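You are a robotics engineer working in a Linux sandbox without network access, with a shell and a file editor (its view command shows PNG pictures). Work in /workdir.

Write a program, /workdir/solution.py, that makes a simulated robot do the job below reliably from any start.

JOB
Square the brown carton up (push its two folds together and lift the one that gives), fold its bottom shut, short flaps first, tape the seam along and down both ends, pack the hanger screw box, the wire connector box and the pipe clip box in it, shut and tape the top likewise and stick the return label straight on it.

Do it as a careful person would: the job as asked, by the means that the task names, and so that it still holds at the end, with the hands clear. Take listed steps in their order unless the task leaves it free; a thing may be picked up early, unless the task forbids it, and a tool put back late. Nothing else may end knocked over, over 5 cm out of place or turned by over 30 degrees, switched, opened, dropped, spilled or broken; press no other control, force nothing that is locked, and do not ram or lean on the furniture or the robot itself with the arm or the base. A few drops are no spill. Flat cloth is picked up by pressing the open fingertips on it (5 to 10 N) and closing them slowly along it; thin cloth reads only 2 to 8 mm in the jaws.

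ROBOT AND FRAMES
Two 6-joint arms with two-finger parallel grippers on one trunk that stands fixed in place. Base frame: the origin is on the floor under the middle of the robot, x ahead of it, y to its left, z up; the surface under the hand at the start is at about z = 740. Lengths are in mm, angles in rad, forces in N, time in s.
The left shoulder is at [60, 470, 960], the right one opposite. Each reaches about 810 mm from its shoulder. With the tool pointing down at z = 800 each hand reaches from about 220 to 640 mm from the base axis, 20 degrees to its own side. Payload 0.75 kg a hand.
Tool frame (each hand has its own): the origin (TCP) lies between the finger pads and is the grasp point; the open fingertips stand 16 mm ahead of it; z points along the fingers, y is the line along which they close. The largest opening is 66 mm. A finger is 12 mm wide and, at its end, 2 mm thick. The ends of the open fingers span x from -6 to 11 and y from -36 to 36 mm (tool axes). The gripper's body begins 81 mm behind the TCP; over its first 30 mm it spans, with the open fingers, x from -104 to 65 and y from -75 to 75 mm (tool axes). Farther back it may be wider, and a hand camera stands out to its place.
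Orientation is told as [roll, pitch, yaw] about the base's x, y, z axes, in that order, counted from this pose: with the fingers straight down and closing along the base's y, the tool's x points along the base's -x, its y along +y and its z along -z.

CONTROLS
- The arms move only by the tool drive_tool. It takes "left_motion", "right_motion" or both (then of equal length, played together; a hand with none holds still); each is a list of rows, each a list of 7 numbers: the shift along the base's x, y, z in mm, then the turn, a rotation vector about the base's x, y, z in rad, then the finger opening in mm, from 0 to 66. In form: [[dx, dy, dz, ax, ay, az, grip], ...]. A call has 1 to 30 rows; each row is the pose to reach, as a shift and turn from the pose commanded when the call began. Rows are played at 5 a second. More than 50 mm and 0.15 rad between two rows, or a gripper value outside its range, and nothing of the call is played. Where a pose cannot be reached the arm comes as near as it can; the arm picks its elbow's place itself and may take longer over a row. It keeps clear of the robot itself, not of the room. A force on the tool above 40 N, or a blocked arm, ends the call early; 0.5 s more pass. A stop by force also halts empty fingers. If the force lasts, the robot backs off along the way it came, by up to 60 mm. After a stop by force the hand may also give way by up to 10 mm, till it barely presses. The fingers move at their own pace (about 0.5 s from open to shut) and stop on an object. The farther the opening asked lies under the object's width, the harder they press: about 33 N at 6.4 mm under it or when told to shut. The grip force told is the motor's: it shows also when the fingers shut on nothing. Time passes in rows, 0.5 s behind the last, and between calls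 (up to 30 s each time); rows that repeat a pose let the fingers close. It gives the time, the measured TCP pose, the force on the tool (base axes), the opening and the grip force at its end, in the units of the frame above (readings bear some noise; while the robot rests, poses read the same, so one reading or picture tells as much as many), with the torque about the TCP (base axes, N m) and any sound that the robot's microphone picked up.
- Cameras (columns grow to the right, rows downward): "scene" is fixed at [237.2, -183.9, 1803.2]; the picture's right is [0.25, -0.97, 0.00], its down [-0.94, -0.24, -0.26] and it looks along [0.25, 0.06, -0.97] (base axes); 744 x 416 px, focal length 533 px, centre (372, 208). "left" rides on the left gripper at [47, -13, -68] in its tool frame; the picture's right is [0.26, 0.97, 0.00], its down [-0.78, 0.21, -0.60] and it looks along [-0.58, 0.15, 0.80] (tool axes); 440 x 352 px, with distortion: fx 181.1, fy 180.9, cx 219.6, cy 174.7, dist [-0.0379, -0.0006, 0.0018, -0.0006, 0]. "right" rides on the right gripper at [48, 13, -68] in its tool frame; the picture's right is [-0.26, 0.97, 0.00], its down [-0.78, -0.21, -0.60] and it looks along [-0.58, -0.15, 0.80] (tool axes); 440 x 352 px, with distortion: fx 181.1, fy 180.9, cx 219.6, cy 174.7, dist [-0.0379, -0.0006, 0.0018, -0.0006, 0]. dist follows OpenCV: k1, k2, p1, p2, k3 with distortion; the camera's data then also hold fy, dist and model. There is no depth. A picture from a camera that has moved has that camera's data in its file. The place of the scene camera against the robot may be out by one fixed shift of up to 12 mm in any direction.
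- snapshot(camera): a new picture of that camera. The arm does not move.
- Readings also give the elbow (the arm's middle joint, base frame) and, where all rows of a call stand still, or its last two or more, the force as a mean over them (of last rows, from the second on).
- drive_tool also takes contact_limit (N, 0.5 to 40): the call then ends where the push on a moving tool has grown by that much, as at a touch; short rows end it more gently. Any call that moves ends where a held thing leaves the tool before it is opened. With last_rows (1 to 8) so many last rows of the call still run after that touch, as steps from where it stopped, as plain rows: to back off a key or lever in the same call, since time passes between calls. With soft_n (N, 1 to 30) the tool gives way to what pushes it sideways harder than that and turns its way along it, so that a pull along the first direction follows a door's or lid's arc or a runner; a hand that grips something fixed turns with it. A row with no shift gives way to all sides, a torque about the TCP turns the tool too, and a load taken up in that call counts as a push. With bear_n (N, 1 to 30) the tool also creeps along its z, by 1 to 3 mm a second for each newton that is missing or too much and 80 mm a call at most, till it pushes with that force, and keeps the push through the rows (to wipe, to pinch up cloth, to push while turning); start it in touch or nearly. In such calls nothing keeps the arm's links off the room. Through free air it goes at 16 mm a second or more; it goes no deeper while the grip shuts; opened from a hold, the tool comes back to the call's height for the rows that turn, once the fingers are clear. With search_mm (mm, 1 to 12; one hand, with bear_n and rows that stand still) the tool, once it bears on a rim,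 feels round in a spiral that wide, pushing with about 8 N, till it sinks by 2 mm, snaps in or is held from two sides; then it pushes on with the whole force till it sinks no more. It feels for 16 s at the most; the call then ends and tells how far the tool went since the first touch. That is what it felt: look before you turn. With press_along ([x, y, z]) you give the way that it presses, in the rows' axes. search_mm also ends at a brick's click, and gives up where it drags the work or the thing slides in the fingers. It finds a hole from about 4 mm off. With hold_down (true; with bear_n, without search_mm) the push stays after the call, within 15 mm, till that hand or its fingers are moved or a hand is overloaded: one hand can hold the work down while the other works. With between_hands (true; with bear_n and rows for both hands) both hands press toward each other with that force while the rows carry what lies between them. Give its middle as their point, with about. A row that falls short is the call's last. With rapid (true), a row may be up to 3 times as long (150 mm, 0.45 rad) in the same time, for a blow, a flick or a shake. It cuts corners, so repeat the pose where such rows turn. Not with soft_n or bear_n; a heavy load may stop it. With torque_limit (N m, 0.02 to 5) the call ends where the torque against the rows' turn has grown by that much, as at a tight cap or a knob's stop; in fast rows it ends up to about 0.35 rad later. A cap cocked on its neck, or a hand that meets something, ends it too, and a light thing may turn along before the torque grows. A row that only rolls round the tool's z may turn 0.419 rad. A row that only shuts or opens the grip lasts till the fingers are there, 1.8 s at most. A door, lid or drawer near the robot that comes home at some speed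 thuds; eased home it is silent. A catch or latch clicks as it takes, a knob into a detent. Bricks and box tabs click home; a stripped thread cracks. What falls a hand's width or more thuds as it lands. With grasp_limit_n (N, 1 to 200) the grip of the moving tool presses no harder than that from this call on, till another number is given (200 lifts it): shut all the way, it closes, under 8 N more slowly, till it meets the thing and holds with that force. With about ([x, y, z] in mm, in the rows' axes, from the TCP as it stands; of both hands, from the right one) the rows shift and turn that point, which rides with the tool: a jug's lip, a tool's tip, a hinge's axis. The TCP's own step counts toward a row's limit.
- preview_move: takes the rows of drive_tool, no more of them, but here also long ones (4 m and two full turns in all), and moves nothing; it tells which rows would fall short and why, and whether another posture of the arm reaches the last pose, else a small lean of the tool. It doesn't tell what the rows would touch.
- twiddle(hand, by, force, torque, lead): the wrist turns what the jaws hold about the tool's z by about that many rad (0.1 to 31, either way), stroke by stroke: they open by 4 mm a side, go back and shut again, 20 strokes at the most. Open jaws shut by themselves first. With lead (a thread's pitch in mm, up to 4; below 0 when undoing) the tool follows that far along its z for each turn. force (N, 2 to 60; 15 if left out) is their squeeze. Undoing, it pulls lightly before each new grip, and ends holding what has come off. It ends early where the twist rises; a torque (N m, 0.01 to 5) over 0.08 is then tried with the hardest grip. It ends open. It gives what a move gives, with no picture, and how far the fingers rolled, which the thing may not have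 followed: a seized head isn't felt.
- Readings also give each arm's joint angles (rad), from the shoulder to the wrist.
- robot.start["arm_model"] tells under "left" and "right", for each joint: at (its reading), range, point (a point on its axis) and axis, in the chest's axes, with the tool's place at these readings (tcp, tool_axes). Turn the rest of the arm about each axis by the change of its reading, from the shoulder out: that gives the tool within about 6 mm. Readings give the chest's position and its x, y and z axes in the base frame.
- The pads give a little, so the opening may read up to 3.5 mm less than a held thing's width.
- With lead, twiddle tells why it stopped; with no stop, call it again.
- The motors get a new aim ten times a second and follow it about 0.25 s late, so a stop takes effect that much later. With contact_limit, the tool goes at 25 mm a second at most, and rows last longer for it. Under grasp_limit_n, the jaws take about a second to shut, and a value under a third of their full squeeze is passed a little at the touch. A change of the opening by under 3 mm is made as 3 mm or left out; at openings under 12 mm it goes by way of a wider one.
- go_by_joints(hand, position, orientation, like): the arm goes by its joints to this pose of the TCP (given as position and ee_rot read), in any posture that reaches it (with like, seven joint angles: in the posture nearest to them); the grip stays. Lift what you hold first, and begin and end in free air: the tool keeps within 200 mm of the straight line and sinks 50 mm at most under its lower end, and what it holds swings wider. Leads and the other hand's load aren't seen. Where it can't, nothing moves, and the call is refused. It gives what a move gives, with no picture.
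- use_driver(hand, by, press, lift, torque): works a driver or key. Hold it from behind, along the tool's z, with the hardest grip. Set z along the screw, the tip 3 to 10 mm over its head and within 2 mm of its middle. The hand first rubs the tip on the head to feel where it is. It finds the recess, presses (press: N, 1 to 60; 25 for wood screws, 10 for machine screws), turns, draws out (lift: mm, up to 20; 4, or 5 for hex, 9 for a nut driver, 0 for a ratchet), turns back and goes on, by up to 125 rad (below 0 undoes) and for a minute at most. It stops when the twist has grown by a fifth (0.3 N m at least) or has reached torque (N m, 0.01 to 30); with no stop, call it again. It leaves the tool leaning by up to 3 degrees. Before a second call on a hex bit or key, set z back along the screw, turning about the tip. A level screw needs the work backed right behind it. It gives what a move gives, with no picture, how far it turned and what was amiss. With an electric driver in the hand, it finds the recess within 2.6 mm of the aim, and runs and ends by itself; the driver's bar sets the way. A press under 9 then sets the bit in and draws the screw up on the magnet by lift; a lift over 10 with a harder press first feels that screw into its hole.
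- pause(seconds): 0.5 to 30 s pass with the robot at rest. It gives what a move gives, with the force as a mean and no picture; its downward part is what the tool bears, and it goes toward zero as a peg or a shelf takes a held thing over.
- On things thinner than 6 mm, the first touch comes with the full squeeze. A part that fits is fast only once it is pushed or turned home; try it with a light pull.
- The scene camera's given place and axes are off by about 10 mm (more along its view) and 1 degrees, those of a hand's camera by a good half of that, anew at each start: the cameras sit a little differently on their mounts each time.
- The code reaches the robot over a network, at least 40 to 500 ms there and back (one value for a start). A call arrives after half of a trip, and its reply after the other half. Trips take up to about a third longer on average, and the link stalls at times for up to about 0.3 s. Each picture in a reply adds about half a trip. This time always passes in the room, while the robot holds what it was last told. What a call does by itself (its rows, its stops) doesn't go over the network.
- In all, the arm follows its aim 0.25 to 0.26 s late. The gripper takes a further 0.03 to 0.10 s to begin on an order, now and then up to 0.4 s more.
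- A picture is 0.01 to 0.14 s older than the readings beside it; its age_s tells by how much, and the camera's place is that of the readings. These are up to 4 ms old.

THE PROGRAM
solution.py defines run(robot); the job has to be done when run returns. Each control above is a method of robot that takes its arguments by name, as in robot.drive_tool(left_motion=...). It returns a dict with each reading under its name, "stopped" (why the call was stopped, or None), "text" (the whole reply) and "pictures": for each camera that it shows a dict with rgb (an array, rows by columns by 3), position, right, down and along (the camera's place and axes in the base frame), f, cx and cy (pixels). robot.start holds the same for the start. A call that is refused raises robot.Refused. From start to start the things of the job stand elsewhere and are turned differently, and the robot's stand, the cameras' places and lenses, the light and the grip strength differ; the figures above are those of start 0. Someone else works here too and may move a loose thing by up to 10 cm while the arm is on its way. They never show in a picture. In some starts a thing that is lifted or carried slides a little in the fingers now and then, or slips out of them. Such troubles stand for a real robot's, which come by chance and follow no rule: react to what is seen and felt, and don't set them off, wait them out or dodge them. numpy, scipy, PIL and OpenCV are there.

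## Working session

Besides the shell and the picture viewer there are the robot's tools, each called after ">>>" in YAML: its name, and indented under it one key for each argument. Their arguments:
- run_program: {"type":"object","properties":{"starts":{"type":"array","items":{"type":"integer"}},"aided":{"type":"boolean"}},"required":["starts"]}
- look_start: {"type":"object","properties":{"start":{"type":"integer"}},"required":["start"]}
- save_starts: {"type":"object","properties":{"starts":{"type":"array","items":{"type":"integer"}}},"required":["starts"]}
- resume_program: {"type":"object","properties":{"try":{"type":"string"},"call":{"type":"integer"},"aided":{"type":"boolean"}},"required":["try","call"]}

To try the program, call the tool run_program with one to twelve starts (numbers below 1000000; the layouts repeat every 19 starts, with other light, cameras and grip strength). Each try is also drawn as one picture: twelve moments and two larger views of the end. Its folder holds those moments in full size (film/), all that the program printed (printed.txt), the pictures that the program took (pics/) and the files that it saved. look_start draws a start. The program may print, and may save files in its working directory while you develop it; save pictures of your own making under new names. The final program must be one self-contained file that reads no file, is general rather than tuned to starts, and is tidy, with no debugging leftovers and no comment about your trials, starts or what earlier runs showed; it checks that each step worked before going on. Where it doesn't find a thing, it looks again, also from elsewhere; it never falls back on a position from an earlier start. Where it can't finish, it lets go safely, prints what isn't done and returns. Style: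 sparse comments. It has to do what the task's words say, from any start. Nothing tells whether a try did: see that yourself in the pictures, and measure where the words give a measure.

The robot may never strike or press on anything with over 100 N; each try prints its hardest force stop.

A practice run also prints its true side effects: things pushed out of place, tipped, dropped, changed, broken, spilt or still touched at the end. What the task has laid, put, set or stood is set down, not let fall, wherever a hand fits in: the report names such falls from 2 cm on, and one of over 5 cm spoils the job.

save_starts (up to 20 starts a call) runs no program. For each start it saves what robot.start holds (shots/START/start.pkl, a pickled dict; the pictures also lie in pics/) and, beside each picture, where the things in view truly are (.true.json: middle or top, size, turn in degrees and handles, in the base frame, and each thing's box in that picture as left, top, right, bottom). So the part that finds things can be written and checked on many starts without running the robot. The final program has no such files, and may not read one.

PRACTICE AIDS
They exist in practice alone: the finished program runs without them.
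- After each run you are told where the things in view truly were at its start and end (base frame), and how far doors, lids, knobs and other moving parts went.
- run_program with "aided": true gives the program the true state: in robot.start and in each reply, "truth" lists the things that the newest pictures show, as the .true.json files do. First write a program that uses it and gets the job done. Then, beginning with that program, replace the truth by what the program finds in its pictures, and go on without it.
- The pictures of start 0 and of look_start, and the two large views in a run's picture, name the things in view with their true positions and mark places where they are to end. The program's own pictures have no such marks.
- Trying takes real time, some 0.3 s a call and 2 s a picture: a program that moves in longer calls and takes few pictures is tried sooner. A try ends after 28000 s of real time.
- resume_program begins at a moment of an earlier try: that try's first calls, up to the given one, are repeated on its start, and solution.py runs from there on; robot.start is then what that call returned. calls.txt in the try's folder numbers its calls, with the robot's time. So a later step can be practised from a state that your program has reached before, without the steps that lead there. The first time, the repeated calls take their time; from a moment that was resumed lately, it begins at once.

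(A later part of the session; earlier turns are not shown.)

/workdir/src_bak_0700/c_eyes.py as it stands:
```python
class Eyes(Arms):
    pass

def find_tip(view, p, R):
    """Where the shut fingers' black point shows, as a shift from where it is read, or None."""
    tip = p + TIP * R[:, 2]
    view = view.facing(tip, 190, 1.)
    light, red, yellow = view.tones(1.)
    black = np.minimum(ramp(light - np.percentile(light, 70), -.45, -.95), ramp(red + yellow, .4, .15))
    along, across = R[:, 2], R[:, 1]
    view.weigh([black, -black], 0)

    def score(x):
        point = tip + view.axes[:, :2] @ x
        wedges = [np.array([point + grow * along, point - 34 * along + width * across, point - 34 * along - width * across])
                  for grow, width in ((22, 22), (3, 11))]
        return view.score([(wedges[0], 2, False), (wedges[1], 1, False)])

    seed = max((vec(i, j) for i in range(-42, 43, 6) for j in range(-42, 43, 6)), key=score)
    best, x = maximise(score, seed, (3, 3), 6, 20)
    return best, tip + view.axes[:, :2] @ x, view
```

```bash
cd /workdir && cat src/a_base.py src/b_world.py
```

```text
"""Erect, tape, pack, shut and label a carton with two arms (mm, degrees, N)."""
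import itertools
import math

import cv2
import numpy as np
from scipy.optimize import least_squares

X, Y, Z = np.eye(3)
HANDS = ('left', 'right')
SIDE = {'left': 1, 'right': -1}
DOWN = np.diag([-1., 1, -1])
TABLE = 740.
TIP, WRIST = 16., 199.7
UPPER, FORE, CRANK = np.hypot(300, 60), 300., np.arctan2(60, 300)
RANGE = np.array([[-3.05, 3.05], [-1.81, 1.22], [.04, 3.1], [-3.05, 3.05], [.1, 2.19], [-3.05, 3.05]])
SHOULDER = {h: np.array([60., 470 * SIDE[h], 960]) for h in HANDS}


class Failed(Exception):
    """A step that did not work out."""


# ---------------------------------------------------------------- geometry

def vec(*a):
    return np.array(a, float)


def norm(v):
    return float(np.linalg.norm(v))


def unit(v):
    return v / np.linalg.norm(v)


def sin(a):
    return np.sin(np.radians(a))


def cos(a):
    return np.cos(np.radians(a))


def wrap(a, period=360):
    return (a + period / 2) % period - period / 2


def heading(a):
    return vec(cos(a), sin(a), 0)


def azimuth(v):
    return np.degrees(np.arctan2(v[1], v[0]))


def level(p, z):
    return vec(p[0], p[1], z)


def rotation(v):
    return cv2.Rodrigues(np.array(v, float))[0]


def turn(axis, a):
    return rotation(axis * np.radians(a))


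def rotvec(R):
    v = vec(R[2, 1] - R[1, 2], R[0, 2] - R[2, 0], R[1, 0] - R[0, 1]) / 2
    s, c = norm(v), (np.trace(R) - 1) / 2
    return v * np.arctan2(s, c) / s if s > 1e-9 else cv2.Rodrigues(R)[0].ravel()


def aim(az, tilt, roll=0):
    """Tool that points down, swung up by tilt toward az; at roll 0 its camera is underneath."""
    return turn(Z, az) @ turn(-Y, tilt) @ DOWN @ turn(Z, roll)


def tip_at(p, R):
    return p - TIP * R[:, 2], R


def joints(hand, p, R):
    """Joint angles for a tool pose; a pose too far away gets the stretched arm."""
    w = p - WRIST * R[:, 2] - SHOULDER[hand]
    d = np.clip(norm(w), 30, UPPER + FORE - .01)
    waist, rise = np.arctan2(w[1], w[0]), np.arctan2(norm(w[:2]), w[2])
    upper = rise - np.arccos((d * d + UPPER ** 2 - FORE ** 2) / (2 * d * UPPER)) - CRANK
    fore = rise + np.arccos((d * d + FORE ** 2 - UPPER ** 2) / (2 * d * FORE))
    M = (rotation(Z * waist) @ rotation(Y * fore)).T @ R
    return vec(waist, upper, fore - upper, np.arctan2(M[1, 2], M[0, 2]),
               np.arccos(np.clip(M[2, 2], -1, 1)), np.arctan2(M[2, 1], -M[2, 0]))


def tool_pose(hand, q):
    p, R = SHOULDER[hand], np.eye(3)
    links = (0 * Z, vec(60, 0, 300), FORE * Z, 0 * Z, 0 * Z, WRIST * Z)
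    for axis, link, a in zip((Z, Y, Y, Z, Y, Z), links, q):
        R = R @ rotation(axis * a)
        p = p + R @ link
    return p, R


def offset_pose(hand, pose, offsets):
    """The pose with every joint turned on by its offset."""
    q = joints(hand, *pose)
    (p0, R0), (p1, R1) = tool_pose(hand, q), tool_pose(hand, q + offsets)
    return pose[0] + p1 - p0, R1 @ R0.T @ pose[1]


def stretch(hand, p, R):
    return norm(p - WRIST * R[:, 2] - SHOULDER[hand])


def reaches(hand, p, R, limit=592):
    q = joints(hand, p, R)
    return stretch(hand, p, R) < limit and np.all(q > RANGE[:, 0] + .06) and np.all(q < RANGE[:, 1] - .06)


def within_reach(hand, p, R, limit=596):
    """The pose, drawn level toward the shoulder as far as the arm needs."""
    w = p - WRIST * R[:, 2] - SHOULDER[hand]
    over = norm(w[:2]) - np.sqrt(max(limit ** 2 - w[2] ** 2, 0))
    return p - max(over, 0) * unit(level(w, 0)), R


def blend(a, b, t):
    return a[0] + t * (b[0] - a[0]), rotation(t * rotvec(b[1] @ a[1].T)) @ a[1]


def row_count(a, b, step, swing):
    return max(1, int(np.ceil(max(norm(b[0] - a[0]) / step, norm(rotvec(b[1] @ a[1].T)) / swing))))


# ---------------------------------------------------------------- moving

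HOME = {h: (vec(290, 470 * SIDE[h], 1090), DOWN) for h in HANDS}


class Arms:
    """Keeps track of the commanded poses and turns poses into rows; the joints' offsets are allowed for."""

    def __init__(self, robot):
        self.robot, self.read = robot, robot.start
        self.errors = {h: np.zeros(12) for h in HANDS}
        self.cmd = {h: self.pose(h) for h in HANDS}
        self.jaws = {h: 66. for h in HANDS}
        self.sounds, self.unsure, self.stopped = [], set(), None

    def call(self, control, **args):
        reply = getattr(self.robot, control)(**args)
        if 'left_position' in reply:
            self.read = reply
        if reply.get('heard'):
            self.sounds.append(str(reply['heard']))
        return reply

    def wait(self, seconds):
        self.call('pause', seconds=seconds)

    def as_read(self, hand, pose):
        return offset_pose(hand, pose, -self.errors[hand][:6])

    def as_true(self, hand, pose):
        return offset_pose(hand, pose, self.errors[hand][:6])

    def reading(self, hand):
        r, p, y = self.read[hand + '_ee_rot']
        return vec(*self.read[hand + '_position']), rotation(Z * y) @ rotation(Y * p) @ rotation(X * r) @ DOWN

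    def pose(self, hand):
        return self.as_true(hand, self.reading(hand))

    def tip(self, hand):
        p, R = self.pose(hand)
        return p + TIP * R[:, 2]

    def opening(self, hand):
        return self.read[hand + '_opening']

    def force(self, hand):
        return vec(*self.read[hand + '_ft_force'])

    def sync(self, *hands):
        for h in hands:
            self.cmd[h] = self.pose(h)
            self.unsure.add(h)

    def play(self, paths, **options):
        """Drive through lists of read poses, one a row after the first; False if the robot stopped short."""
        now = {h: path[0] for h, path in paths.items()}
        for i in range(1, max(map(len, paths.values())), 30):
            part = {h: path[i:i + 30] for h, path in paths.items()}
            rows = {h + '_motion': [[*map(float, p - now[h][0]), *map(float, rotvec(R @ now[h][1].T)), float(self.jaws[h])]
                                    for p, R in part[h]] for h in part}
            reply = self.call('drive_tool', **rows, **options)
            self.stopped = reply['stopped']
            if self.stopped or any('out of reach' in key for key in reply):
                self.sync(*part)
                return False
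            for h in part:
                p, R = part[h][-1]
                if 'bear_n' in options and 'between_hands' not in options:
                    d = unit(vec(*options['press_along']))
                    p = p + d * ((self.reading(h)[0] - p) @ d)
                    self.unsure.add(h)
                now[h] = p, R
                self.cmd[h] = self.as_true(h, now[h])
        return True

    def go(self, ways, step=35, swing=.12, rest=0, **options):
        """Straight lines through the given poses of each hand, in step with each other."""
        ways = {h: [self.as_read(h, pose) for pose in [self.cmd[h]] + (way if isinstance(way, list) else [way])]
                for h, way in ways.items()}
        paths = {h: way[:1] for h, way in ways.items()}
        for k in range(1, max(len(way) for way in ways.values())):
            legs = {h: (way[min(k - 1, len(way) - 1)], way[min(k, len(way) - 1)]) for h, way in ways.items()}
            n = max(row_count(*leg, step, swing) for leg in legs.values())
            for h, leg in legs.items():
                paths[h] += [blend(*leg, j / n) for j in range(1, n + 1)]
        return self.play({h: path + path[-1:] * rest for h, path in paths.items()}, **options)

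    def shift(self, hand, by, **options):
        p, R = self.cmd[hand]
        return self.go({hand: within_reach(hand, p + by, R)}, **options)

    def travel(self, ways):
        """Through free air, evenly in the joints, so that no joint runs into its stop, but never sagging below the straight way."""
        paths = {}
        for h, way in ways.items():
            paths[h], a = [], joints(h, *self.cmd[h])
            for goal in way if isinstance(way, list) else [way]:
                b = joints(h, *within_reach(h, *goal))
                fine = [tool_pose(h, a + t * (b - a)) for t in np.linspace(0, 1, 13)]
                n = max(row_count(u, v, 44 / 12, .135 / 12) for u, v in zip(fine, fine[1:]))
                for t in np.arange(1, n + 1) / n:
                    p, R = tool_pose(h, a + t * (b - a))
                    paths[h].append(within_reach(h, level(p, max(p[2], (1 - t) * fine[0][0][2] + t * fine[-1][0][2])), R, 600))
                a = b
        if not self.go(paths, step=49, swing=.148):
            raise Failed('an arm was stopped on its way')

    def home(self, *hands):
        self.travel({h: HOME[h] for h in hands or HANDS})
        for h in self.unsure & set(hands or HANDS):
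            self.call('go_by_joints', hand=h, position=list(HOME[h][0]), orientation=[0, 0, 0])
            self.cmd[h] = self.as_true(h, HOME[h])
            self.unsure.remove(h)

    def settle(self, goals, tolerance=2.5, tries=2):
        """Take out the lag of the soft joints."""
        for _ in range(tries):
            off = {h: goal[0] - self.pose(h)[0] for h, goal in goals.items()}
            if max(map(norm, off.values())) < tolerance:
                break
            self.go({h: within_reach(h, self.cmd[h][0] + off[h] * min(1, 30 / (norm(off[h]) + .1)),
                                     goals[h][1] @ self.pose(h)[1].T @ self.cmd[h][1], 603) for h in goals})

    def land(self, hand, p, R):
        """Come down to a pose from above, allowing for the lag that shows on the way."""
        self.go({hand: within_reach(hand, p + 36 * Z, R)}, step=22)
        for _ in range(2):
            off = p - self.pose(hand)[0]
            if norm(off) > 4:
                self.shift(hand, off, step=12)

    def grip(self, hand, width, force=200, rows=3):
        self.jaws[hand] = width
        self.go({hand: self.cmd[hand]}, rest=rows, grasp_limit_n=force)

    def press(self, hand, force, along=-Z, tries=5, **options):
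        """Creep until the tool bears on something with that force."""
        for _ in range(tries):
            before = self.pose(hand)[0]
            self.go({hand: self.cmd[hand]}, rest=9, bear_n=force, press_along=list(map(float, along)), **options)
            if (self.pose(hand)[0] - before) @ along < 2:
                return True
        return False

    def track(self, ways, lead=None, most=.18, **options):
        """Follow poses one call each, leading with the waist by as much as it lags."""
        lead = lead or dict.fromkeys(ways, 0.)
        for poses in zip(*ways.values()):
            goals = dict(zip(ways, poses))
            swung = {h: within_reach(h, SHOULDER[h] + rotation(Z * lead[h]) @ (p - SHOULDER[h]),
                                     rotation(Z * lead[h]) @ R, 602) for h, (p, R) in goals.items()}
            if not self.go(swung, **options):
                break
            for h, (p, R) in goals.items():
                arm = level(p - SHOULDER[h], 0)
                lead[h] = np.clip(lead[h] + .9 * (p - self.pose(h)[0]) @ np.cross(Z, arm) / (arm @ arm), -most, most)
        return lead
# ---------------------------------------------------------------- the things

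LENGTH, WIDTH, WALL, FLAP, CARD = 240., 170., 94., 85., 4.
ON_FLAPS, ON_BOTTOM = TABLE + 135, TABLE + 53
BOXES = {'hanger screw box': (105, 55, 40), 'wire connector box': (85, 52, 40), 'pipe clip box': (80, 50, 36)}
FEEDER, LABEL, GUN = (145, 118, 75), (114, 76), (330, 125, 65)
FLAPS = ('left', 'right', 'front', 'back')
FAR_LIMIT, ROBOT_FRONT = 690., 200.
LABEL_HEIGHT, LABEL_PLACE, DROOP, TOP_FACE = TABLE + 75, -41., 31, 54.
# Balls (x, y, z, radius) that wrap the open hand, in its tool frame.
HAND_BALLS = np.array([(0, s * y, z, r) for s in (1, -1) for y, z, r in ((36, 12, 5), (42, -12, 12), (48, -50, 22), (55, -97, 22))]
                      + [(45, 0, -85, 22), (-80, 0, -102, 26), (0, 0, -140, 35), (0, 0, -200, 40)], float)


class Thing:
    """Something on the table: e points along it, f across it."""

    def __init__(self, c, az, size=None):
        self.c, self.az, self.size = vec(*c), az, size
        c, s = math.cos(math.radians(az)), math.sin(math.radians(az))
        self.axes = np.array([[c, s, 0], [s, -c, 0], [0, 0, 1]])
        self.e, self.f = self.axes[:2]

    def at(self, e=0., f=0., z=0.):
        return self.c + e * self.e + f * self.f + z * Z

    def local(self, p):
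        return (p - self.c) @ self.axes.T

    def outline(self):
        return np.array([self.at(i * self.size[0] / 2, j * self.size[1] / 2) for i in np.linspace(-1, 1, 9)
                         for j in np.linspace(-1, 1, 5)])

    def distance(self, p):
        d = self.local(p)
        over = np.stack([abs(d[..., 0]) - self.size[0] / 2, abs(d[..., 1]) - self.size[1] / 2,
                         p[..., 2] - TABLE - self.size[2]], -1)
        return np.linalg.norm(np.maximum(over, 0), axis=-1)


TOP = Thing((0, 0, TABLE), 0, (4000, 4000, 0))


def hand_gap(p, R, things):
    balls = p + HAND_BALLS[:, :3] @ R.T
    return min([(t.distance(balls) - HAND_BALLS[:, 3]).min() for t in things], default=99)


def flap_point(k, flap, radius, angle, along=0., off=5.):
    """On the outer face of an upper flap of the standing carton; angle 90 is shut."""
    out, half, hinge, side = {'left': (k.e, LENGTH / 2 + 1, 47, k.f), 'right': (-k.e, LENGTH / 2 + 1, 47, k.f),
                              'front': (-k.f, WIDTH / 2 + 1, 51.5, k.e), 'back': (k.f, WIDTH / 2 + 1, 51.5, k.e)}[flap]
    return (k.c + half * out + hinge * Z + along * side + radius * (cos(angle) * Z - sin(angle) * out)
            + off * (cos(angle) * out + sin(angle) * Z))


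# What each stage needs round the carton: rectangles (e0, e1, f0, f1) that must be free above a height,
# places (e, f, z) that each wrist must reach, and the least distance of its middle from the table's edge.
FOOT = (-130, 130, -90, 90, 0)
STAGES = {
    'square': dict(free=[(-290, 160, -138, 138, 0), (0, 195, -138, 138, 50), (0, 235, -25, 25, 0),
                         (170, 260, -110, 110, 50), (-430, 0, -60, 60, 0)],
                   left=[(295, 0, 895), (370, 0, 830)], right=[(-70, 0, 1060), (-190, 0, 1110), (-450, 0, 900)],
                   margin=62, wish=None),
    'bottom': dict(free=[FOOT, (-290, 290, -30, 30, 45)],
                   left=[(218, 83, 1150), (221, -115, 1170), (150, 0, 1110)],
                   right=[(-91, -87, 1180), (-87, 46, 1150), (-497, -164, 930), (-340, 0, 875)],
                   margin=108, wish=(395, -60, 90)),
    'top': dict(free=[FOOT, (-400, 340, -45, 35, 45)],
                left=[(210, 100, 1040), (221, -115, 1090), (24, 0, 975), (0, -24, 1020), (90, 0, 1160)],
                right=[(-91, -87, 1100), (-87, 46, 1070), (-497, -164, 850), (-340, 0, 815)],
                margin=105, wish=(395, 0, 90)),
}


def zone_gaps(centres, az, zones, points):
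    """Least distance of points (x, y, top) from the zones, for each carton place."""
    d = points[None, :, :2] - centres[:, None, :2]
    e, f = d @ heading(az)[:2], d @ heading(az - 90)[:2]
    gaps = [np.where(points[:, 2] > TABLE + z, np.maximum(np.maximum(e0 - e, e - e1), np.maximum(f0 - f, f - f1)), 99).min(1)
            for e0, e1, f0, f1, z in zones]
    return np.min(gaps, 0)


def outlines(things):
    return np.array([level(p, TABLE + t.size[2]) for t in things for p in t.outline()])


def plan_place(need, things, edges, now, lane=None):
    """Cost and place of the carton for a stage; with a lane to keep free, it is slid there."""
    edge, left_edge = edges
    wish = need['wish'] or (*now.c[:2], 90)
    centres = np.array([(x, y, 0.) for x in np.arange(330, 560, 5) for y in np.arange(-380, 300 if lane else 120, 10)])
    points, best = outlines(things), None
    for az in range(70, 111, 10) if lane else range(80, 111, 5) if need['wish'] else range(75, 126, 5):
        cost = (.0005 if lane else .004) * np.sum((centres[:, :2] - wish[:2]) ** 2, 1) + (.05 if lane else .3) * (az - wish[2]) ** 2
        gap = zone_gaps(centres, az, need['free'], points)
        if lane:
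            gap = np.minimum(gap, zone_gaps(centres, az, [FOOT], outlines([lane])) + 15)
            for t in .3, .6:
                gap = np.minimum(gap, zone_gaps(now.c + t * (centres - now.c), now.az + t * (az - now.az), [FOOT], points) + 10)
        cost += .25 * np.maximum(0, 40 - gap) ** 2 + 12 * np.maximum(0, 15 - gap) ** 2
        for h in HANDS:
            for e, f, z in need[h]:
                wrist = centres + e * heading(az) + f * heading(az - 90) + z * Z
                cost += np.maximum(0, np.linalg.norm(wrist - SHOULDER[h], axis=1) - 565) ** 2
                cost += (z < 920) * np.maximum(0, ROBOT_FRONT + 100 + f / 2 - wrist[:, 0]) ** 2
        skew = 120 * abs(cos(az))
        cost += .6 * np.maximum(0, edge + need['margin'] + skew - centres[:, 0]) ** 2
        cost += np.maximum(0, ROBOT_FRONT + 150 + skew / 2 - centres[:, 0]) ** 2
        cost += np.maximum(0, centres[:, 0] + 150 + skew - FAR_LIMIT) ** 2
        cost += .5 * np.maximum(0, centres[:, 1] + (135 if lane else 265) - left_edge) ** 2
        i = cost.argmin()
        if best is None or cost[i] < best[0]:
            best = cost[i], Thing(centres[i], az)
    return best


def label_grip(label, skew, roll, back=0):
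    return tip_at(label.at(-40) - back * heading(label.az + skew), aim(label.az + skew, 72, roll))


def plan_label(label, things, edges, now):
    """Which hand takes the label, how, and where the carton must stand to let it."""
    plans = []
    for hand, skew, roll in itertools.product(HANDS, (0, 15, -15, 30, -30), (90, -90)):
        s, other = SIDE[hand], HANDS[hand == 'left']
        poses = [label_grip(label, skew, roll, back) for back in (0, 45)]
        if all(reaches(hand, *pose) for pose in poses):
            p, R = poses[1]
            lane = Thing(p - 105 * R[:, 2] - 20 * R[:, 0], label.az + skew, (200, 170, 100))
            need = {'free': [FOOT, (-330, 330, -45, 35, 45)], 'margin': 92, 'wish': (*now.c[:2], now.az),
                    hand: [(s * (39 + 205 * cos(skew)), LABEL_PLACE - s * 205 * sin(skew), 940), (s * 350, 0, 880)],
                    other: [(-s * 110, LABEL_PLACE, 1005), (-s * 350, 0, 880)]}
            cost, place = plan_place(need, things, edges, now, lane)
            plans.append((cost + .15 * skew ** 2 + max(0, stretch(hand, *poses[0]) - 565) ** 2, hand, skew, roll, place))
    if not plans:
        raise Failed('the label is out of reach')
    return min(plans, key=lambda plan: plan[0])
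```

```bash
cd /workdir && sed -n 1,300p src/c_core.py
```

```text
# ---------------------------------------------------------------- pictures

NOTHING, LIT, DARK, CARDBOARD, HOLE, EDGES = 0, 1, 2, 3, 4, 10
WHITE, PALE, AROUND, GREY, TEAL, PURPLE, ORANGE, RED, AMBER = range(1, 10)
LEAST_FIT, LEAST_BOX, SURE_BOX = 900, .24, .45
TINTS = dict(zip(BOXES, (TEAL, PURPLE, ORANGE)))


def blur(image, sigma):
    return cv2.GaussianBlur(image, (0, 0), sigma)


def ramp(x, low, high):
    """-1 at low, 1 at high."""
    return np.clip(2 * (x - low) / (high - low) - 1, -1, 1)


def disc(radius):
    return cv2.getStructuringElement(cv2.MORPH_ELLIPSE, (2 * radius + 1,) * 2)


def steps(tones):
    """The contrast across a line through each pixel, for eight directions."""
    layers, (y, x), maps = np.dstack([tones[0], 1.5 * tones[1], tones[2]]), np.mgrid[-6:7, -6:7], []
    for a in np.arange(8) * 22.5:
        along, across = x * cos(a) + y * sin(a), y * cos(a) - x * sin(a)
        kernel = across * np.exp(-(along / 3) ** 2 / 2 - (across / .8) ** 2 / 2)
        maps.append(np.linalg.norm(cv2.filter2D(layers, -1, kernel / abs(kernel).sum() * 2), axis=2))
    return np.maximum(np.array(maps) - np.mean(maps, 0), 0)


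def edge_maps(contrast, faint):
    return np.array([blur(step / (step + faint), .7) for step in contrast]) - .12


def maximise(score, start, spread, rounds=14, count=40):
    """Cross-entropy search; gives the best score and its parameters."""
    random, mean, root = np.random.default_rng(1), vec(*start), np.diag(vec(*spread))
    best = score(mean), mean
    weights = np.log(count // 4 + .5) - np.log(np.arange(1, count // 4 + 1))
    weights /= weights.sum()
    for _ in range(rounds):
        steps = random.standard_normal((count, len(mean))) @ root.T
        scores = np.array([score(mean + step) for step in steps])
        good = steps[np.argsort(-scores)[:len(weights)]]
        if scores.max() > best[0]:
            best = scores.max(), mean + good[0]
        mean = mean + weights @ good
        root = np.linalg.cholesky(.5 * root @ root.T + .5 * (good.T * weights) @ good + 1e-9 * np.eye(len(mean)))
    return best


class View:
    """A picture with its pinhole camera; painted models are scored against its maps of evidence."""

    def __init__(self, rgb, eye, axes, focal, centre):
        self.rgb, self.eye, self.axes, self.focal, self.centre = rgb, eye, axes, focal, centre
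        self.shape = rgb.shape[:2]

    @classmethod
    def of(cls, picture):
        rgb, focal = picture['rgb'], vec(picture['f'], picture.get('fy', picture['f']))
        centre = vec(picture['cx'], picture['cy'])
        if 'dist' in picture:
            lens = np.array([[focal[0], 0, centre[0]], [0, focal[1], centre[1]], [0, 0, 1]])
            rgb = cv2.undistort(np.ascontiguousarray(rgb), lens, vec(*picture['dist']))
        u, _, vt = np.linalg.svd(np.array([picture[key] for key in ('right', 'down', 'along')], float).T)
        return cls(rgb, vec(*picture['position']), u @ vt, focal, centre)

    def blank(self):
        return View(np.zeros_like(self.rgb), self.eye, self.axes, self.focal, self.centre)

    def moved(self, shift, swing=np.zeros(3)):
        return View(self.rgb, self.eye + shift, rotation(swing) @ self.axes, self.focal, self.centre)

    def carried(self, old, new, slip):
        """A hand's camera, taken from one tool pose to another, with the error of its mount."""
        eye, axes = old[1].T @ (self.eye - old[0]) + slip[:3], rotation(slip[3:]) @ old[1].T @ self.axes
        return View(self.rgb, new[0] + new[1] @ eye, new[1] @ axes, self.focal, self.centre)

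    def project(self, points):
        d = (points - self.eye) @ self.axes
        return d[..., :2] / np.maximum(d[..., 2:], 5) * self.focal + self.centre

    def rays(self, pixels):
        d = (pixels - self.centre) / self.focal
        return np.concatenate([d, np.ones_like(d[..., :1])], -1) @ self.axes.T

    def on_level(self, pixels, z):
        rays = self.rays(pixels)
        return self.eye + rays * ((z - self.eye[2]) / np.minimum(rays[..., 2], -.01))[..., None]

    def facing(self, point, span, grain):
        """The picture as if turned to a point: span mm wide there, at grain mm a pixel."""
        along, n = unit(point - self.eye), int(span / grain)
        right = unit(np.cross(self.axes[:, 1], along))
        view = View(np.zeros((n, n)), self.eye, np.stack([right, np.cross(along, right), along], 1),
                    vec(1, 1) * norm(point - self.eye) / grain, vec(n, n) / 2)
        source = self.project(self.eye + 100 * view.rays(view.pixels())).astype(np.float32)
        view.rgb = cv2.remap(self.rgb, source, None, cv2.INTER_CUBIC)
        return view

    def from_above(self, point, span, grain):
        """The level through a point as if seen from straight above."""
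        n = int(span / grain)
        view = View(np.zeros((n, n)), point + 1e5 * Z, np.diag([1., -1, -1]), vec(1, 1) * 1e5 / grain, vec(n, n) / 2)
        view.rgb = self.sample(self.rgb, view.on_level(view.pixels(), point[2]))
        return view

    def sample(self, image, points):
        return cv2.remap(image, self.project(points).astype(np.float32), None, cv2.INTER_LINEAR)

    def pixels(self):
        return np.indices(self.shape)[::-1].transpose(1, 2, 0).astype(float)

    def tones(self, sigma=.8):
        """Logarithms of brightness, of red over green and of green over blue."""
        r, g, b = np.log(blur(self.rgb.astype(np.float32), sigma) + 8).transpose(2, 0, 1)
        return np.array([(r + g + b) / 3, r - g, g - b])

    def weigh(self, regions, edges):
        self.maps = np.zeros((EDGES + 8, *self.shape), np.float32)
        self.maps[1:1 + len(regions)], self.maps[EDGES:] = regions, edges
        self.index = np.arange(self.maps[0].size).reshape(self.shape)

    def paint(self, faces):
        """Faces are (corners, map, outlined), farthest first; two corners make a line, many a convex body."""
        canvas = np.zeros(self.shape, np.uint8)
        pixels, at = np.rint(16 * self.project(np.concatenate([face[0] for face in faces]))).astype(np.int32), 0
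        for corners, code, outlined in faces:
            ring, at = pixels[at:at + len(corners)], at + len(corners)
            if len(ring) > 4:
                ring = cv2.convexHull(ring)[:, 0]
            if len(ring) > 2:
                cv2.fillConvexPoly(canvas, ring, int(code), 8, 4)
            if outlined:
                ring = ring.tolist()
                for a, b in zip(ring, ring[1:] + ring[:1]):
                    cv2.line(canvas, a, b, EDGES + round(math.atan2(b[1] - a[1], b[0] - a[0]) * 8 / math.pi) % 8, 1, 8, 4)
        return canvas

    def score(self, faces):
        canvas = self.paint(faces)
        x, y, w, h = cv2.boundingRect(canvas)
        part = np.s_[y:y + h, x:x + w]
        return float(self.maps.take(canvas[part] * np.int32(self.index.size) + self.index[part]).sum())

    def share(self, faces):
        """The mean evidence over the painted pixels."""
        return self.score(faces) / max(np.count_nonzero(self.paint(faces)), 50)


def panel(view, origin, u, v):
    """A face of the carton, dark where it stands steeply."""
    n = np.array([u[1] * v[2] - u[2] * v[1], u[2] * v[0] - u[0] * v[2], u[0] * v[1] - u[1] * v[0]])
    up = n[2] / math.sqrt(n @ n) * (1 if n @ (view.eye - origin) > 0 else -1)
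    return np.array([origin, origin + u, origin + u + v, origin + v]), LIT if up > .7 else DARK if up < .25 else CARDBOARD, True


def lying_faces(view, x, y, az, angle):
    k = Thing((x, y, TABLE + 3), az)
    angle = max(angle, 0)
    rise = (WIDTH + 3) * sin(angle) * Z - (WIDTH - 3) * cos(angle) * k.e
    left, right, across = k.at(LENGTH / 2 + 1, -137), k.at(-LENGTH / 2 - 1, -137), 274 * k.f
    walls = [(left, right - left), (right + 3 * Z, rise), (left + 3 * Z, rise), (left + 3 * Z + rise, right - left)]
    if angle > 45 and k.local(view.eye)[0] < -LENGTH / 2:
        walls[1:3] = walls[2], walls[1]
    faces = []
    for i, (origin, u) in enumerate(walls):
        corners, shade, _ = panel(view, origin, u, across)
        faces.append((corners, shade if i or angle < 15 else CARDBOARD, True))
        if i > 1 and shade == LIT:
            faces += [(np.array([origin, origin + u]) + t * across, NOTHING, True) for t in (.32, .68)]
    return faces


def standing_faces(view, height, x, y, az, shear, *angles, gap=False):
    """Walls, the gap between folded short flaps, then flaps (left, right, front, back); shear turns the short walls."""
    k = Thing((x, y, height), az)
    e, f = (LENGTH / 2 + 2) * k.e, (WIDTH / 2 + 2) * heading(az - 90 + shear)
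    walls, flaps = [], []
    for (middle, half, hinge), angle in zip(((e, f, 47), (-e, f, 47), (-f, e, 51), (f, e, 51)), angles):
        out = vec(half[1], -half[0], 0) / math.sqrt(half @ half)
        out *= 1 if out @ middle > 0 else -1
        origin = k.c + middle - half + hinge * Z
        walls.append(panel(view, origin, 2 * half, (TABLE - origin[2]) * Z))
        flaps.append(panel(view, origin + .02 * half, 1.96 * half, (FLAP + 1) * (cos(angle) * Z - sin(angle) * out)))
    floor = [(panel(view, level(k.c - e - f, TABLE + 8), 2 * e, 2 * f)[0], CARDBOARD, False)] * int(height == ON_BOTTOM)
    hole = [(panel(view, k.c + 47 * Z - e / 3 - f, e / 1.5, 2 * f)[0], HOLE, False)] * gap
    order = np.argsort([min(angle, 90) + 8 * (i < 2) for i, angle in enumerate(angles)])[::-1]
    return floor + walls + hole + [flaps[i] for i in order]


def bare_wood(tones):
    light, warm = tones[0], tones[1] + tones[2]
    return (warm > .6 * np.percentile(warm, 75)) & (light > np.percentile(light, 85) - .35)


def carton_view(view, empty, point, span=520):
    """Evidence for card: steep faces are dark, level ones smooth, and all hide the wood's grain; the grey robot says nothing."""
    view = view.facing(point, span, 2.)
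    tones, old = view.tones(), empty.facing(point, span, 2.).tones()
    known = cv2.erode(np.float32(old[0] > 2.5), disc(4))
    light, warm, wood = tones[0], tones[1] + tones[2], bare_wood(tones)
    light, warm = light - np.median(light[wood]), warm / np.median(warm[wood])
    brown = ramp(warm, .3, .7) / 2 + .5
    ripple, grain = (np.clip(t - blur(t, 2), -.05, .05) for t in (tones[0], old[0]))
    rough = cv2.erode(cv2.blur(abs(ripple), (7, 7)), disc(5)) / np.median(abs(ripple[wood]))
    change = blur(np.linalg.norm(tones - old, axis=0), 1)
    same = known * np.maximum(np.clip(blur(ripple * grain, 2.5) / (blur(grain * grain, 2.5) + 6e-5), 0, 1),
                              ramp(change, .06, .025) / 2 + .5)
    lit = np.minimum(ramp(light, -1., -.5), .3 * ramp(rough, 1., .4) + .2 * known)
    dark = np.minimum(.5 * ramp(light, -.2, -.55), ramp(warm, .7, 1.2) + .3)
    regions = [brown * evidence * (1 - same) - same for evidence in (lit, dark, np.maximum(np.maximum(lit, dark), 0) * .7 - .03)]
    regions.append(np.clip(-2.5 * regions[0], -1, .3))
    contrast = steps(tones)
    contrast = np.where(known > 0, np.minimum(contrast, steps(tones - old)), contrast)
    view.weigh(regions, 7 * edge_maps(contrast, .035) * cv2.dilate(brown, disc(1)) * (.5 + known / 2))
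    return view


def paint_view(view):
    """Evidence for the paints of the small things; glare and the grey robot say nothing against a colour."""
    tones = view.tones()
    light, red, yellow = tones
    light, neutral = light - np.percentile(light, 85), ramp(abs(red) + abs(yellow), .28, .12)
    tints = [ramp(-red, -.02, .16), ramp(-yellow, -.04, .16), np.minimum(ramp(red, .18, .45), ramp(yellow, .1, .3)),
             np.minimum(ramp(red, .25, .5), ramp(yellow, .4, .2)), np.minimum(ramp(yellow, .4, .65), ramp(red, .1, .3))]
    white = np.minimum(neutral, ramp(light, -.5, -.15))
    pale = np.minimum(ramp(abs(red) + abs(yellow), .42, .18), ramp(light, -1.6, -.6))
    shades = [np.maximum(white, -.3), .5 * pale, -.8 * np.maximum(white, 0), np.minimum(neutral, ramp(light, -.25, -.55))]
    view.weigh(shades + [tint * (1 - neutral) / 2 * (light > -2.1) for tint in tints], 4 * edge_maps(steps(tones), .08))
    return view


def oblong(k, e0, e1, half, *heights):
    return np.array([(e, f, z) for z in heights for e, f in ((e0, -half), (e1, -half), (e1, half), (e0, half))]) @ k.axes + k.c


def box_faces(name, floor, x, y, az):
    (length, width, height), k = BOXES[name], Thing((x, y, floor), az)
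    return [(oblong(k, -length / 2 - 6, length / 2 + 6, width / 2 + 6, height), AROUND, False),
            (oblong(k, -length / 2, length / 2, width / 2, height), TINTS[name], True),
            (oblong(k, 6 - length / 2, length / 2 - 6, width / 2 - 6, height), PALE, True)]


def label_faces(k):
    return [(oblong(k, -LABEL[0] / 2, LABEL[0] / 2, LABEL[1] / 2, 0), WHITE, True)]


def feeder_faces(x, y, az):
    k = Thing((x, y, LABEL_HEIGHT), az)
    return [(oblong(k, -30, 82, FEEDER[1] / 2, 0, -FEEDER[2]), GREY, False)] + label_faces(k)


def drum(along, across, radius, *sides):
    return np.array([(along + radius * cos(a), across + radius * sin(a), side) for side in sides for a in range(0, 360, 24)])


# The gun's frame lies in the middle of its handle: along it, toward the roll's side, along the roll's axle.
HANDLE = np.array(list(itertools.product((-62, 62), (-11, 11), (-15, 15))), float)
ROLL, HUB, ROLLER = drum(123, 23, 53, -25, 25), drum(123, 23, 37, 0), drum(230, -31, 13, -28, 28)
ROLLER_AT = vec(230, -31, 0)


def gun_faces(view, origin, axes):
    eye = (view.eye - origin) @ axes
    roll = [(ROLL, AMBER, True)] + [(HUB + 26 * np.sign(eye[2]) * Z, RED, True)] * int(abs(eye[2]) > 40)
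    parts = sorted([[(HANDLE, RED, True)], roll, [(ROLLER, GREY, False)]], key=lambda part: -norm(part[0][0].mean(0) - eye))
    return [(origin + corners @ axes.T, code, outlined) for part in parts for corners, code, outlined in part]


def lying_gun(x, y, az):
    return vec(x, y, TABLE + 29), turn(Z, az)


# ---------------------------------------------------------------- calibration

def ground(z=TABLE, grain=2.):
    x, y = np.meshgrid(np.arange(150, 760, grain), np.arange(-880, 540, grain))
    return np.dstack([x, y, np.full_like(x, z)])


def wood_grain(view, points):
    """The pattern of the table as seen from above, and where it shows well."""
    light, red, yellow = view.tones(1.)
    wood = np.float32((red > 0) & (red + yellow > .15) & (red + yellow < 1.1) & (light > np.percentile(light, 90) - 1.3))
    d, top = points - view.eye, view.sample(light, points)
    return (np.clip(blur(top, .8) - blur(top, 3), -.06, .06),
            view.sample(wood, points) * (np.linalg.norm(d, axis=2) < -2.1 * d[..., 2]) * (d @ view.axes[:, 2] > 0))


def match_grain(scene, view, points, reach, half=12):
    """Pixels of the two pictures that show the same patches of the table, with their heights."""
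    whole, (part, clear) = wood_grain(scene, points)[0], wood_grain(view, points)
    pairs, m = [], half + reach
    spots = np.argwhere(cv2.blur(clear, (2 * half + 1,) * 2)[m:-m:7, m:-m:7] > .93) * 7 + m
    for i, j in spots[::1 + len(spots) // 160]:
        fit = cv2.matchTemplate(whole[i - m:i + m + 1, j - m:j + m + 1], part[i - half:i + half + 1, j - half:j + half + 1],
                                cv2.TM_CCOEFF_NORMED)
```

```bash
cd /workdir && sed -n 301,530p src/c_core.py && cat src/c_eyes.py
```

```text
        _, best, _, (x, y) = cv2.minMaxLoc(fit)
        if best > .6 and 0 < min(x, y) and max(x, y) < 2 * reach:
            pairs.append([*scene.project(points[i + y - reach, j + x - reach]), *view.project(points[i, j]), points[i, j, 2]])
    return np.reshape(pairs, (-1, 5))


FINGER_CORNERS = np.array([[6, 34.3, TIP], [6, -34.3, TIP]])


def finger_corners(views, pose):
    """The open fingers' corners in a hand's pictures: black in all of them."""
    view, (p, R) = views[0], pose
    grey = blur(np.max([v.rgb.mean(2) for v in views], 0), 1)
    blobs, corners = cv2.connectedComponents(np.uint8(grey < .38 * np.percentile(grey, 75)))[1], []
    for corner in FINGER_CORNERS:
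        at, *ends = view.project(p + (corner + [[0, 0, 0], [-11, 0, 0], [3, .35 * corner[1], -20]]) @ R.T)
        near = blobs * (np.linalg.norm(view.pixels() - at, axis=2) < 50)
        if not near.any():
            raise Failed('a finger does not show in its camera')
        finger = view.pixels()[near == np.bincount(near[near > 0]).argmax()]
        corners.append(finger[np.argmin(finger @ sum(unit(end - at) for end in ends))])
    return np.array(corners)


def calibrate(scene, shots, points):
    """Errors of the scene camera, the joints and the hand cameras that make all pictures of the table agree."""
    spread = np.r_[12, 12, 15, [.017] * 3, np.tile([.015, .012, .012, .05, .04, .06, 5, 5, 5, .01, .01, .01], 2)]
    corners = {h: finger_corners([view for view, _ in shots[h]], shots[h][0][1]) for h in HANDS}

    def split(z):
        camera, *hands = np.split(z * spread, [6, 18])
        return camera, dict(zip(HANDS, hands))

    def views(z):
        camera, errors = split(z)
        return scene.moved(camera[:3], camera[3:]), [view.carried(pose, offset_pose(h, pose, errors[h][:6]), errors[h][6:])
                                                     for h in HANDS for view, pose in shots[h]]

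    def misfit(z):
        above, below = views(z)
        return np.concatenate([(view.on_level(m[:, 2:4], m[:, 4]) - above.on_level(m[:, :2], m[:, 4]))[:, :2]
                               for view, m in zip(below, matches)])

    def residuals(z, scale):
        errors, miss = split(z)[1], misfit(z)
        size = np.linalg.norm(miss, axis=1, keepdims=True) / scale + 1e-9
        tips = [shots[h][0][0].carried(shots[h][0][1], (0 * Z, np.eye(3)), errors[h][6:]).project(FINGER_CORNERS) - corners[h]
                for h in HANDS]
        return np.r_[(miss * np.sqrt(np.log1p(size ** 2)) / size).ravel() / 6, np.ravel(tips) / 1.5, z]

    z = np.zeros(len(spread))
    for reach, scale in (30, 12), (12, 4), (5, 2.5):
        above, below = views(z)
        matches = [match_grain(above, view, points, reach) for view in below]
        z = least_squares(residuals, z, args=(scale,), max_nfev=12, ftol=1e-4).x
    good = np.linalg.norm(misfit(z), axis=1) < 4
    log('calibrated', good.sum(), len(good), [len(m) for m in matches], z)
    if good.sum() < max(150, .5 * len(good)):
        raise Failed('the cameras do not agree')
    return split(z)


# ---------------------------------------------------------------- finding things

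def find_flat(scene, empty):
    view = carton_view(scene, empty, vec(450, -330, TABLE), 1000)

    def score(x):
        return view.score(lying_faces(view, *x, 1))

    places = itertools.product(range(320, 640, 30), range(-480, -60, 30), range(60, 130, 10))
    best, x = max((maximise(score, seed, (12, 12, 4), 10, 24) for seed in sorted(places, key=score)[-4:]), key=lambda fit: fit[0])
    return fit_lying(scene, empty, vec(*x, 2), False)


def surprise(x, expected, spread):
    """A bounded price for straying from what is expected, so that clear evidence still wins."""
    return 220 * np.sum(1 - 1 / (1 + ((x - expected) / spread) ** 2))


def fit_lying(scene, empty, guess, wide):
    view = carton_view(scene, empty, vec(guess[0], guess[1] - 60, TABLE + 60), 720)

    def score(x):
        return view.score(lying_faces(view, *x)) - 5 * surprise(x[3], guess[3], 8)

    seeds = [(guess, (6, 6, 2, 3))]
    if wide:
        for turns, angles in (range(-75, 76, 15), [1]), ((-15, 0, 15), (25, 50, 70, 90)):
            places = [guess * (1, 1, 1, 0) + step for step in itertools.product(range(-100, 101, 50), range(-120, 121, 40), turns, angles)]
            seeds += [(seed, (20, 20, 6, 8)) for seed in sorted(places, key=score)[-2:]]
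    best, x = max((maximise(score, *seed, 12, 28) for seed in seeds), key=lambda fit: fit[0])
    return maximise(score, np.r_[x[:3], max(x[3], 0)], (2, 2, .7, 2), 6, 20)


def fit_standing(scene, empty, height, guess, free):
    """Place, turn, shear and flap angles; only the free flaps may be far from their guess."""
    view = carton_view(scene, empty, vec(guess[0], guess[1], height), 560)
    gap = bool({'front', 'back'} & set(free) and min(guess[4:6]) > 60)
    free = [4 + FLAPS.index(flap) for flap in free]
    stiff = np.array([0, 0, 0, 40 if height == ON_BOTTOM else 6] + [1.5 * (i not in free) for i in range(4, 8)])

    def score(x):
        return (view.score(standing_faces(view, height, *x, gap=gap)) - stiff @ (x - guess) ** 2 - surprise(x[free], guess[free], 15)
                - surprise(x[:3], guess[:3], (25, 25, 8)))

    def flaps(x):
        for i in free[::-1]:
            x = max((np.r_[x[:i], angle, x[i + 1:]] for angle in range(-42, 115, 6)), key=score)
        return x

    places = [guess + np.r_[shift, np.zeros(5)] for shift in itertools.product(*[range(-100, 101, 25)] * 2, (-20, -10, 0, 10, 20))]
    fits = []
    for seed in [guess, flaps(guess)] + sorted(places, key=score)[-2:]:
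        x = maximise(score, seed, (12, 12, 4, 1, 2, 2, 2, 2), 7, 24)[1]
        fits.append(maximise(score, flaps(x), (3, 3, 1.5, 1, 4, 4, 4, 4), 7, 24))
    return maximise(score, flaps(max(fits, key=lambda fit: fit[0])[1]), (2, 2, 1, 1, 3, 3, 3, 3), 8, 28)


def search(view, faces, centre, span, angles, fits, flat=False):
    """The place and turn (x, y, az) at which a model best fits, with its mean evidence; it is swept over a level first."""
    plan = paint_view(view.from_above(centre, span, 1.5 if flat else 3.))
    points, seeds = plan.on_level(plan.pixels(), centre[2]), []
    allowed, middle = fits(points), np.rint(plan.centre).astype(int)
    for az in angles:
        canvas = plan.paint(faces(plan, *centre[:2], az))
        x, y, w, h = cv2.boundingRect(canvas)
        fit = sum(cv2.filter2D(plan.maps[code], -1, np.float32(canvas[y:y + h, x:x + w] == code), anchor=tuple(middle - (x, y)),
                               borderType=cv2.BORDER_CONSTANT) for code in range(1, EDGES) if code in canvas)
        seeds.append((*points.reshape(-1, 3)[np.where(allowed, fit, -1e6).argmax(), :2], az))
    view = plan if flat else paint_view(view)

    def score(x):
        return view.score(faces(view, *x))

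    x = max((maximise(score, seed, (4, 4, 4), 8, 20) for seed in sorted(seeds, key=score)[-4:]), key=lambda fit: fit[0])[1]
    log('   share', '%.2f' % view.share(faces(view, *x)), x)
    return view.share(faces(view, *x)), x


def find_box(view, name, centre, span, fits):
    floor, size = centre[2], BOXES[name]
    share, x = search(view, lambda view, *x: box_faces(name, floor, *x), centre + size[2] * Z, span, range(0, 180, 6), fits, True)
    return share, Thing((x[0], x[1], floor), x[2], size)


def find_label(view, fits):
    share, x = search(view, lambda view, *x: feeder_faces(*x), vec(520, 0, LABEL_HEIGHT), 760, range(-90, 91, 10), fits)
    return Thing((x[0], x[1], LABEL_HEIGHT), x[2]) if share > .35 else None


def find_stuck_label(view, k):
    """The label on the carton's top, in the carton's frame."""
    top = k.c[2] + TOP_FACE
    share, x = search(view, lambda view, x, y, az: label_faces(Thing((x, y, top), az)), level(k.c, top), 400, range(0, 180, 6),
                      lambda p: np.all(abs(k.local(p)[..., :2]) < (LENGTH / 2, WIDTH / 2), -1), True)
    return Thing(k.local(vec(x[0], x[1], top)), wrap(x[2] - k.az, 180)) if share > .45 else None


def fit_held_label(view, tip, az):
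    """How the drooping label lies in the fingers: along, across and turned."""
    view = paint_view(view.facing(tip + 40 * heading(az), 300, 1.5))

    def faces(along, across, skew):
        k = Thing(Thing(tip, az).at(along, across), az + skew)
        return [(np.array([k.at(s * cos(DROOP), f * LABEL[1] / 2, -s * sin(DROOP)) for s, f in ((0, -1), (97, -1), (97, 1), (0, 1))]),
                 WHITE, True)]

    x = max((maximise(lambda x: view.score(faces(*x)), (0, 0, skew), (6, 6, 6), 10, 24) for skew in (-20, 0, 20)),
            key=lambda fit: fit[0])[1]
    log('   label share', '%.2f' % view.share(faces(*x)), x)
    return x if view.share(faces(*x)) > .3 else None


def find_gun(view):
    share, x = search(view, lambda view, *x: gun_faces(view, *lying_gun(*x)), vec(420, -620, TABLE + 50), 900, range(-60, 61, 6),
                      lambda p: p[..., 1] < -300)
    return Thing(Thing((x[0], x[1], TABLE), x[2]).at(93, -17), x[2], GUN) if share > .4 else None


def taped(views, k, side):
    """Whether tape runs from the seam's middle down one end: there the card's colour changes in one picture at least."""
    top = [(e, TOP_FACE) for e in range(0, 116, 10)]
    track = top + [(LENGTH / 2 + CARD, TOP_FACE - down) for down in range(14, 45, 10)]
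    points = np.array([[k.at(side * e, f, z) for f in (-42, -35, -15, -8, 8, 15, 35, 42)] for e, z in track])
    change = np.zeros(len(track))
    for view in views:
        tones = view.sample(view.tones().transpose(1, 2, 0).copy(), points)
        left, on, right = np.median(tones[:, :2], 1), np.median(tones[:, 2:6], 1), np.median(tones[:, 6:], 1)
        shows = (tones[..., 0].min(1) > 3.3) & ((np.arange(len(track)) < len(top)) | (side * k.local(view.eye)[0] > 200))
        seen = np.min([np.linalg.norm((on - beside) * (.5, 1, 1), axis=1) for beside in (left, right)], 0)
        log('   tape', side, np.rint(100 * seen * shows).astype(int))
        change = np.maximum(change, shows * seen)
    bare = change < .09
    return not np.any(bare[1:] & bare[:-1])


def find_edges(scene):
    """The table's near edge (x) and left edge (y)."""
    points, (light, red, yellow) = ground(), scene.tones(1.)
    wood = scene.sample(np.float32((red + yellow > .16) & (light > np.percentile(light, 85) - .6)), points)
    x, y = points[0, :, 0], points[:, 0, 1]
    edge = x[np.argmax(wood[(y > -150) & (y < 200)].mean(0) > .4)]
    bare = (wood[:, (x > edge + 15) & (x < edge + 280)].mean(1) < .35) & (y > 150)
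    return edge, y[np.argmax(bare)] if bare.any() else y[-1]


def hanging_gun(hand, pose, lean, along, across, aside):
    """The gun's frame in a hand: it swings between the fingertips by lean, and its handle's middle lies off them."""
    p, R = pose
    u, v = sin(lean) * R[:, 0] + cos(lean) * R[:, 2], -SIDE[hand] * R[:, 1]
    axes = np.stack([u, v, np.cross(u, v)], 1)
    return p + TIP * R[:, 2] + axes @ vec(along, across, aside), axes


def fit_hanging(views, hand, pose, guess):
    middle = hanging_gun(hand, pose, *guess)
    views = [paint_view(view.facing(middle[0] + 100 * middle[1][:, 0], 480, 1.8)) for view in views]

    def score(x):
        frame = hanging_gun(hand, pose, *x)
        return sum(view.score(gun_faces(view, *frame)) for view in views) - 12 * np.sum(((x - guess) / (8, 5, 5, 4)) ** 2)

    x = max((maximise(score, guess + (d, 0, 0, 0), (5, 5, 5, 3), 10, 24) for d in (-14, 0, 14)), key=lambda fit: fit[0])[1]
    share = max(view.share(gun_faces(view, *hanging_gun(hand, pose, *x))) for view in views)
    log('   held share', '%.2f' % share, x)
    return x if share > .1 else None
# ---------------------------------------------------------------- looking

# Fingertip places of both hands, then azimuth, tilt and roll, for the pictures that calibrate the cameras.
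LOOKS = (((340, 60, 1030), (340, -640, 1025), 0, 12, 0), ((450, 250, 870), (450, -400, 870), 20, 10, 0),
         ((400, 110, 900), (400, -200, 900), 90, 0, 0), ((400, 90, 880), (400, -190, 880), 90, 45, 0),
         ((330, 0, 1000), (330, -200, 1000), 90, 60, 180))


class Eyes(Arms):
    """Finds the things and keeps track of them."""

    def __init__(self, robot):
        super().__init__(robot)
        self.camera = None
        self.boxes, self.flaps, self.wall_angle = {}, dict.fromkeys(FLAPS, 0), 2

    def view(self, camera):
        view = View.of(self.call('snapshot', camera=camera)['pictures'][camera])
        if self.camera is None:
            return view
        if camera == 'scene':
            return view.moved(self.camera[:3], self.camera[3:])
        return view.carried(self.reading(camera), self.pose(camera), self.errors[camera][6:])

    def calibrate(self):
        self.jaws.update(left=66, right=66)
        self.home()
        scene, shots = self.view('scene'), {h: [(self.view(h), self.reading(h))] for h in HANDS}
        for *tips, az, tilt, roll in LOOKS:
            self.travel({h: tip_at(vec(*tip), aim(-SIDE[h] * az, tilt, SIDE[h] * roll)) for h, tip in zip(HANDS, tips)})
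            for h in HANDS:
                shots[h].append((self.view(h), self.reading(h)))
        self.home()
        x, y, az, _ = find_flat(scene, scene.blank())[1]
        points, flat = ground(), Thing(Thing((x, y, TABLE), az).at(-83), az, (408, 274, 9))
        points[..., 2] += 9 * (flat.distance(points) == 0)
        self.camera, self.errors = calibrate(scene, shots, points)
        self.cmd = {h: self.as_true(h, self.cmd[h]) for h in HANDS}

    def survey(self):
        if self.camera is None:
            self.calibrate()
        scene = self.view('scene')
        self.edges = find_edges(scene)
        fit, (x, y, az, _) = find_flat(scene, scene.blank())
        if fit < LEAST_FIT:
            raise Failed('the carton is not to be seen')
        self.carton, self.empty = Thing((x, y, TABLE + CARD), az), scene.blank()
        self.remember(scene, lying_faces(scene, x, y, az, 2), True)
        self.see_label()
        self.see_boxes(*BOXES)
        self.see_gun()
        self.home()

    def remember(self, scene, faces, first=False):
        """Keep a picture of the table without the carton; later, only lit wood is added to it."""
        old, new = self.empty.tones(1.), scene.tones(1.)
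        better = bare_wood(new) & (~bare_wood(old) | (new[0] > old[0] + .06))
        take = (cv2.dilate(scene.paint(faces), disc(5)) == 0) & (better | first)
        self.empty.rgb[take] = scene.rgb[take]

    def on_table(self, p):
        return (p[..., 0] > self.edges[0] - 15) & (p[..., 0] < FAR_LIMIT + 30) & (p[..., 1] < self.edges[1] + 20)

    def overviews(self, hand, *places):
        """The scene camera's picture, then those of a hand from above each place."""
        yield self.view('scene')
        self.jaws[hand] = 66
        for y in places:
            self.travel({hand: (vec(350, y, 1060), aim(0, 14))})
            yield self.view(hand)

    def see_label(self, hand='left'):
        for view in self.overviews(hand, 100 * SIDE[hand], -60 * SIDE[hand]):
            self.label = find_label(view, self.on_table)
            if self.label:
                self.feeder = Thing(level(self.label.at(14), TABLE), self.label.az, FEEDER)
                return self.label
        raise Failed('the label is not to be seen')

    def box_in(self, view, name, centre, span, others=()):
        return find_box(view, name, centre, span,
                        lambda p: self.on_table(p) & np.all([t.distance(p) > 12 for t in (self.feeder, *others)], 0))

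    def see_boxes(self, *names):
        """Look over the whole table; a box whose colour is washed out by glare is looked at from elsewhere."""
        found = dict.fromkeys(names, (0, None))
        for view in self.overviews('left', 80, 300, -100):
            for name in sorted(names, key=TINTS.get):
                others = [box for other, (share, box) in found.items() if other != name and share > SURE_BOX]
                if found[name][0] <= SURE_BOX:
                    found[name] = max(found[name], self.box_in(view, name, vec(450, 80, TABLE), 860, others), key=lambda fit: fit[0])
            if all(share > SURE_BOX for share, _ in found.values()):
                break
        self.home('left')
        for name, (share, box) in found.items():
            if share < LEAST_BOX:
                raise Failed(f'the {name} is not to be seen')
            self.boxes[name] = box

    def see_box(self, hand, name):
        share, box = self.box_in(self.view(hand), name, self.boxes[name].c, 400)
        if share < LEAST_BOX:
            self.shift(hand, 100 * Z)
            self.home(hand)
            self.see_boxes(name)
        else:
            self.boxes[name] = box
        return share >= LEAST_BOX

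    def see_gun(self):
        self.jaws['right'] = 66
        for y in -640, -500, -780:
            self.travel({'right': (vec(340, y, 1040), aim(0, 12))})
            gun = find_gun(self.view('right'))
            if gun:
                self.gun = gun
                return gun
        raise Failed('the tape gun is not to be seen')

    def see_held_gun(self, hand, *cameras):
        held = fit_hanging([self.view(camera) for camera in cameras], hand, self.pose(hand), self.held)
        if held is not None:
            self.held = held
        origin, axes = hanging_gun(hand, (0 * Z, np.eye(3)), *self.held)
        self.nose = origin + axes @ ROLLER_AT

    def see_lying(self, wide=True):
        scene, k = self.view('scene'), self.carton
        fit, x = fit_lying(scene, self.empty, vec(*k.c[:2], k.az, self.wall_angle), wide)
        if fit < LEAST_FIT * (1 if wide else .3):
            raise Failed('the carton is not where it lay')
        self.carton, self.wall_angle = Thing((x[0], x[1], TABLE + CARD), x[2]), max(x[3], 0)
        if wide:
            self.remember(scene, lying_faces(scene, *x))
        return self.carton

    def see_standing(self, *free):
        scene, k = self.view('scene'), self.carton
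        fit, x = fit_standing(scene, self.empty, k.c[2], vec(*k.c[:2], k.az, 0, *self.flaps.values()), free)
        if fit < LEAST_FIT:
            raise Failed('the carton is not where it stood')
        self.carton = Thing((x[0], x[1], k.c[2]), x[2])
        self.flaps.update({flap: angle for flap, angle in zip(FLAPS, x[4:]) if flap in free})
        self.remember(scene, standing_faces(scene, k.c[2], *x))
        return self.carton

    def bare_halves(self):
        """The hands whose half of the seam, or whose end, lacks tape."""
        k, scene = self.see_standing(), self.view('scene')
        self.jaws.update(left=66, right=66)
        self.travel({h: (k.at(SIDE[h] * 215, 0, 105), aim(k.az + 90 + 90 * SIDE[h], 38)) for h in HANDS})
        bare = [h for h in HANDS if not taped([scene, self.view(h)], k, SIDE[h])]
        self.home()
        return bare
```

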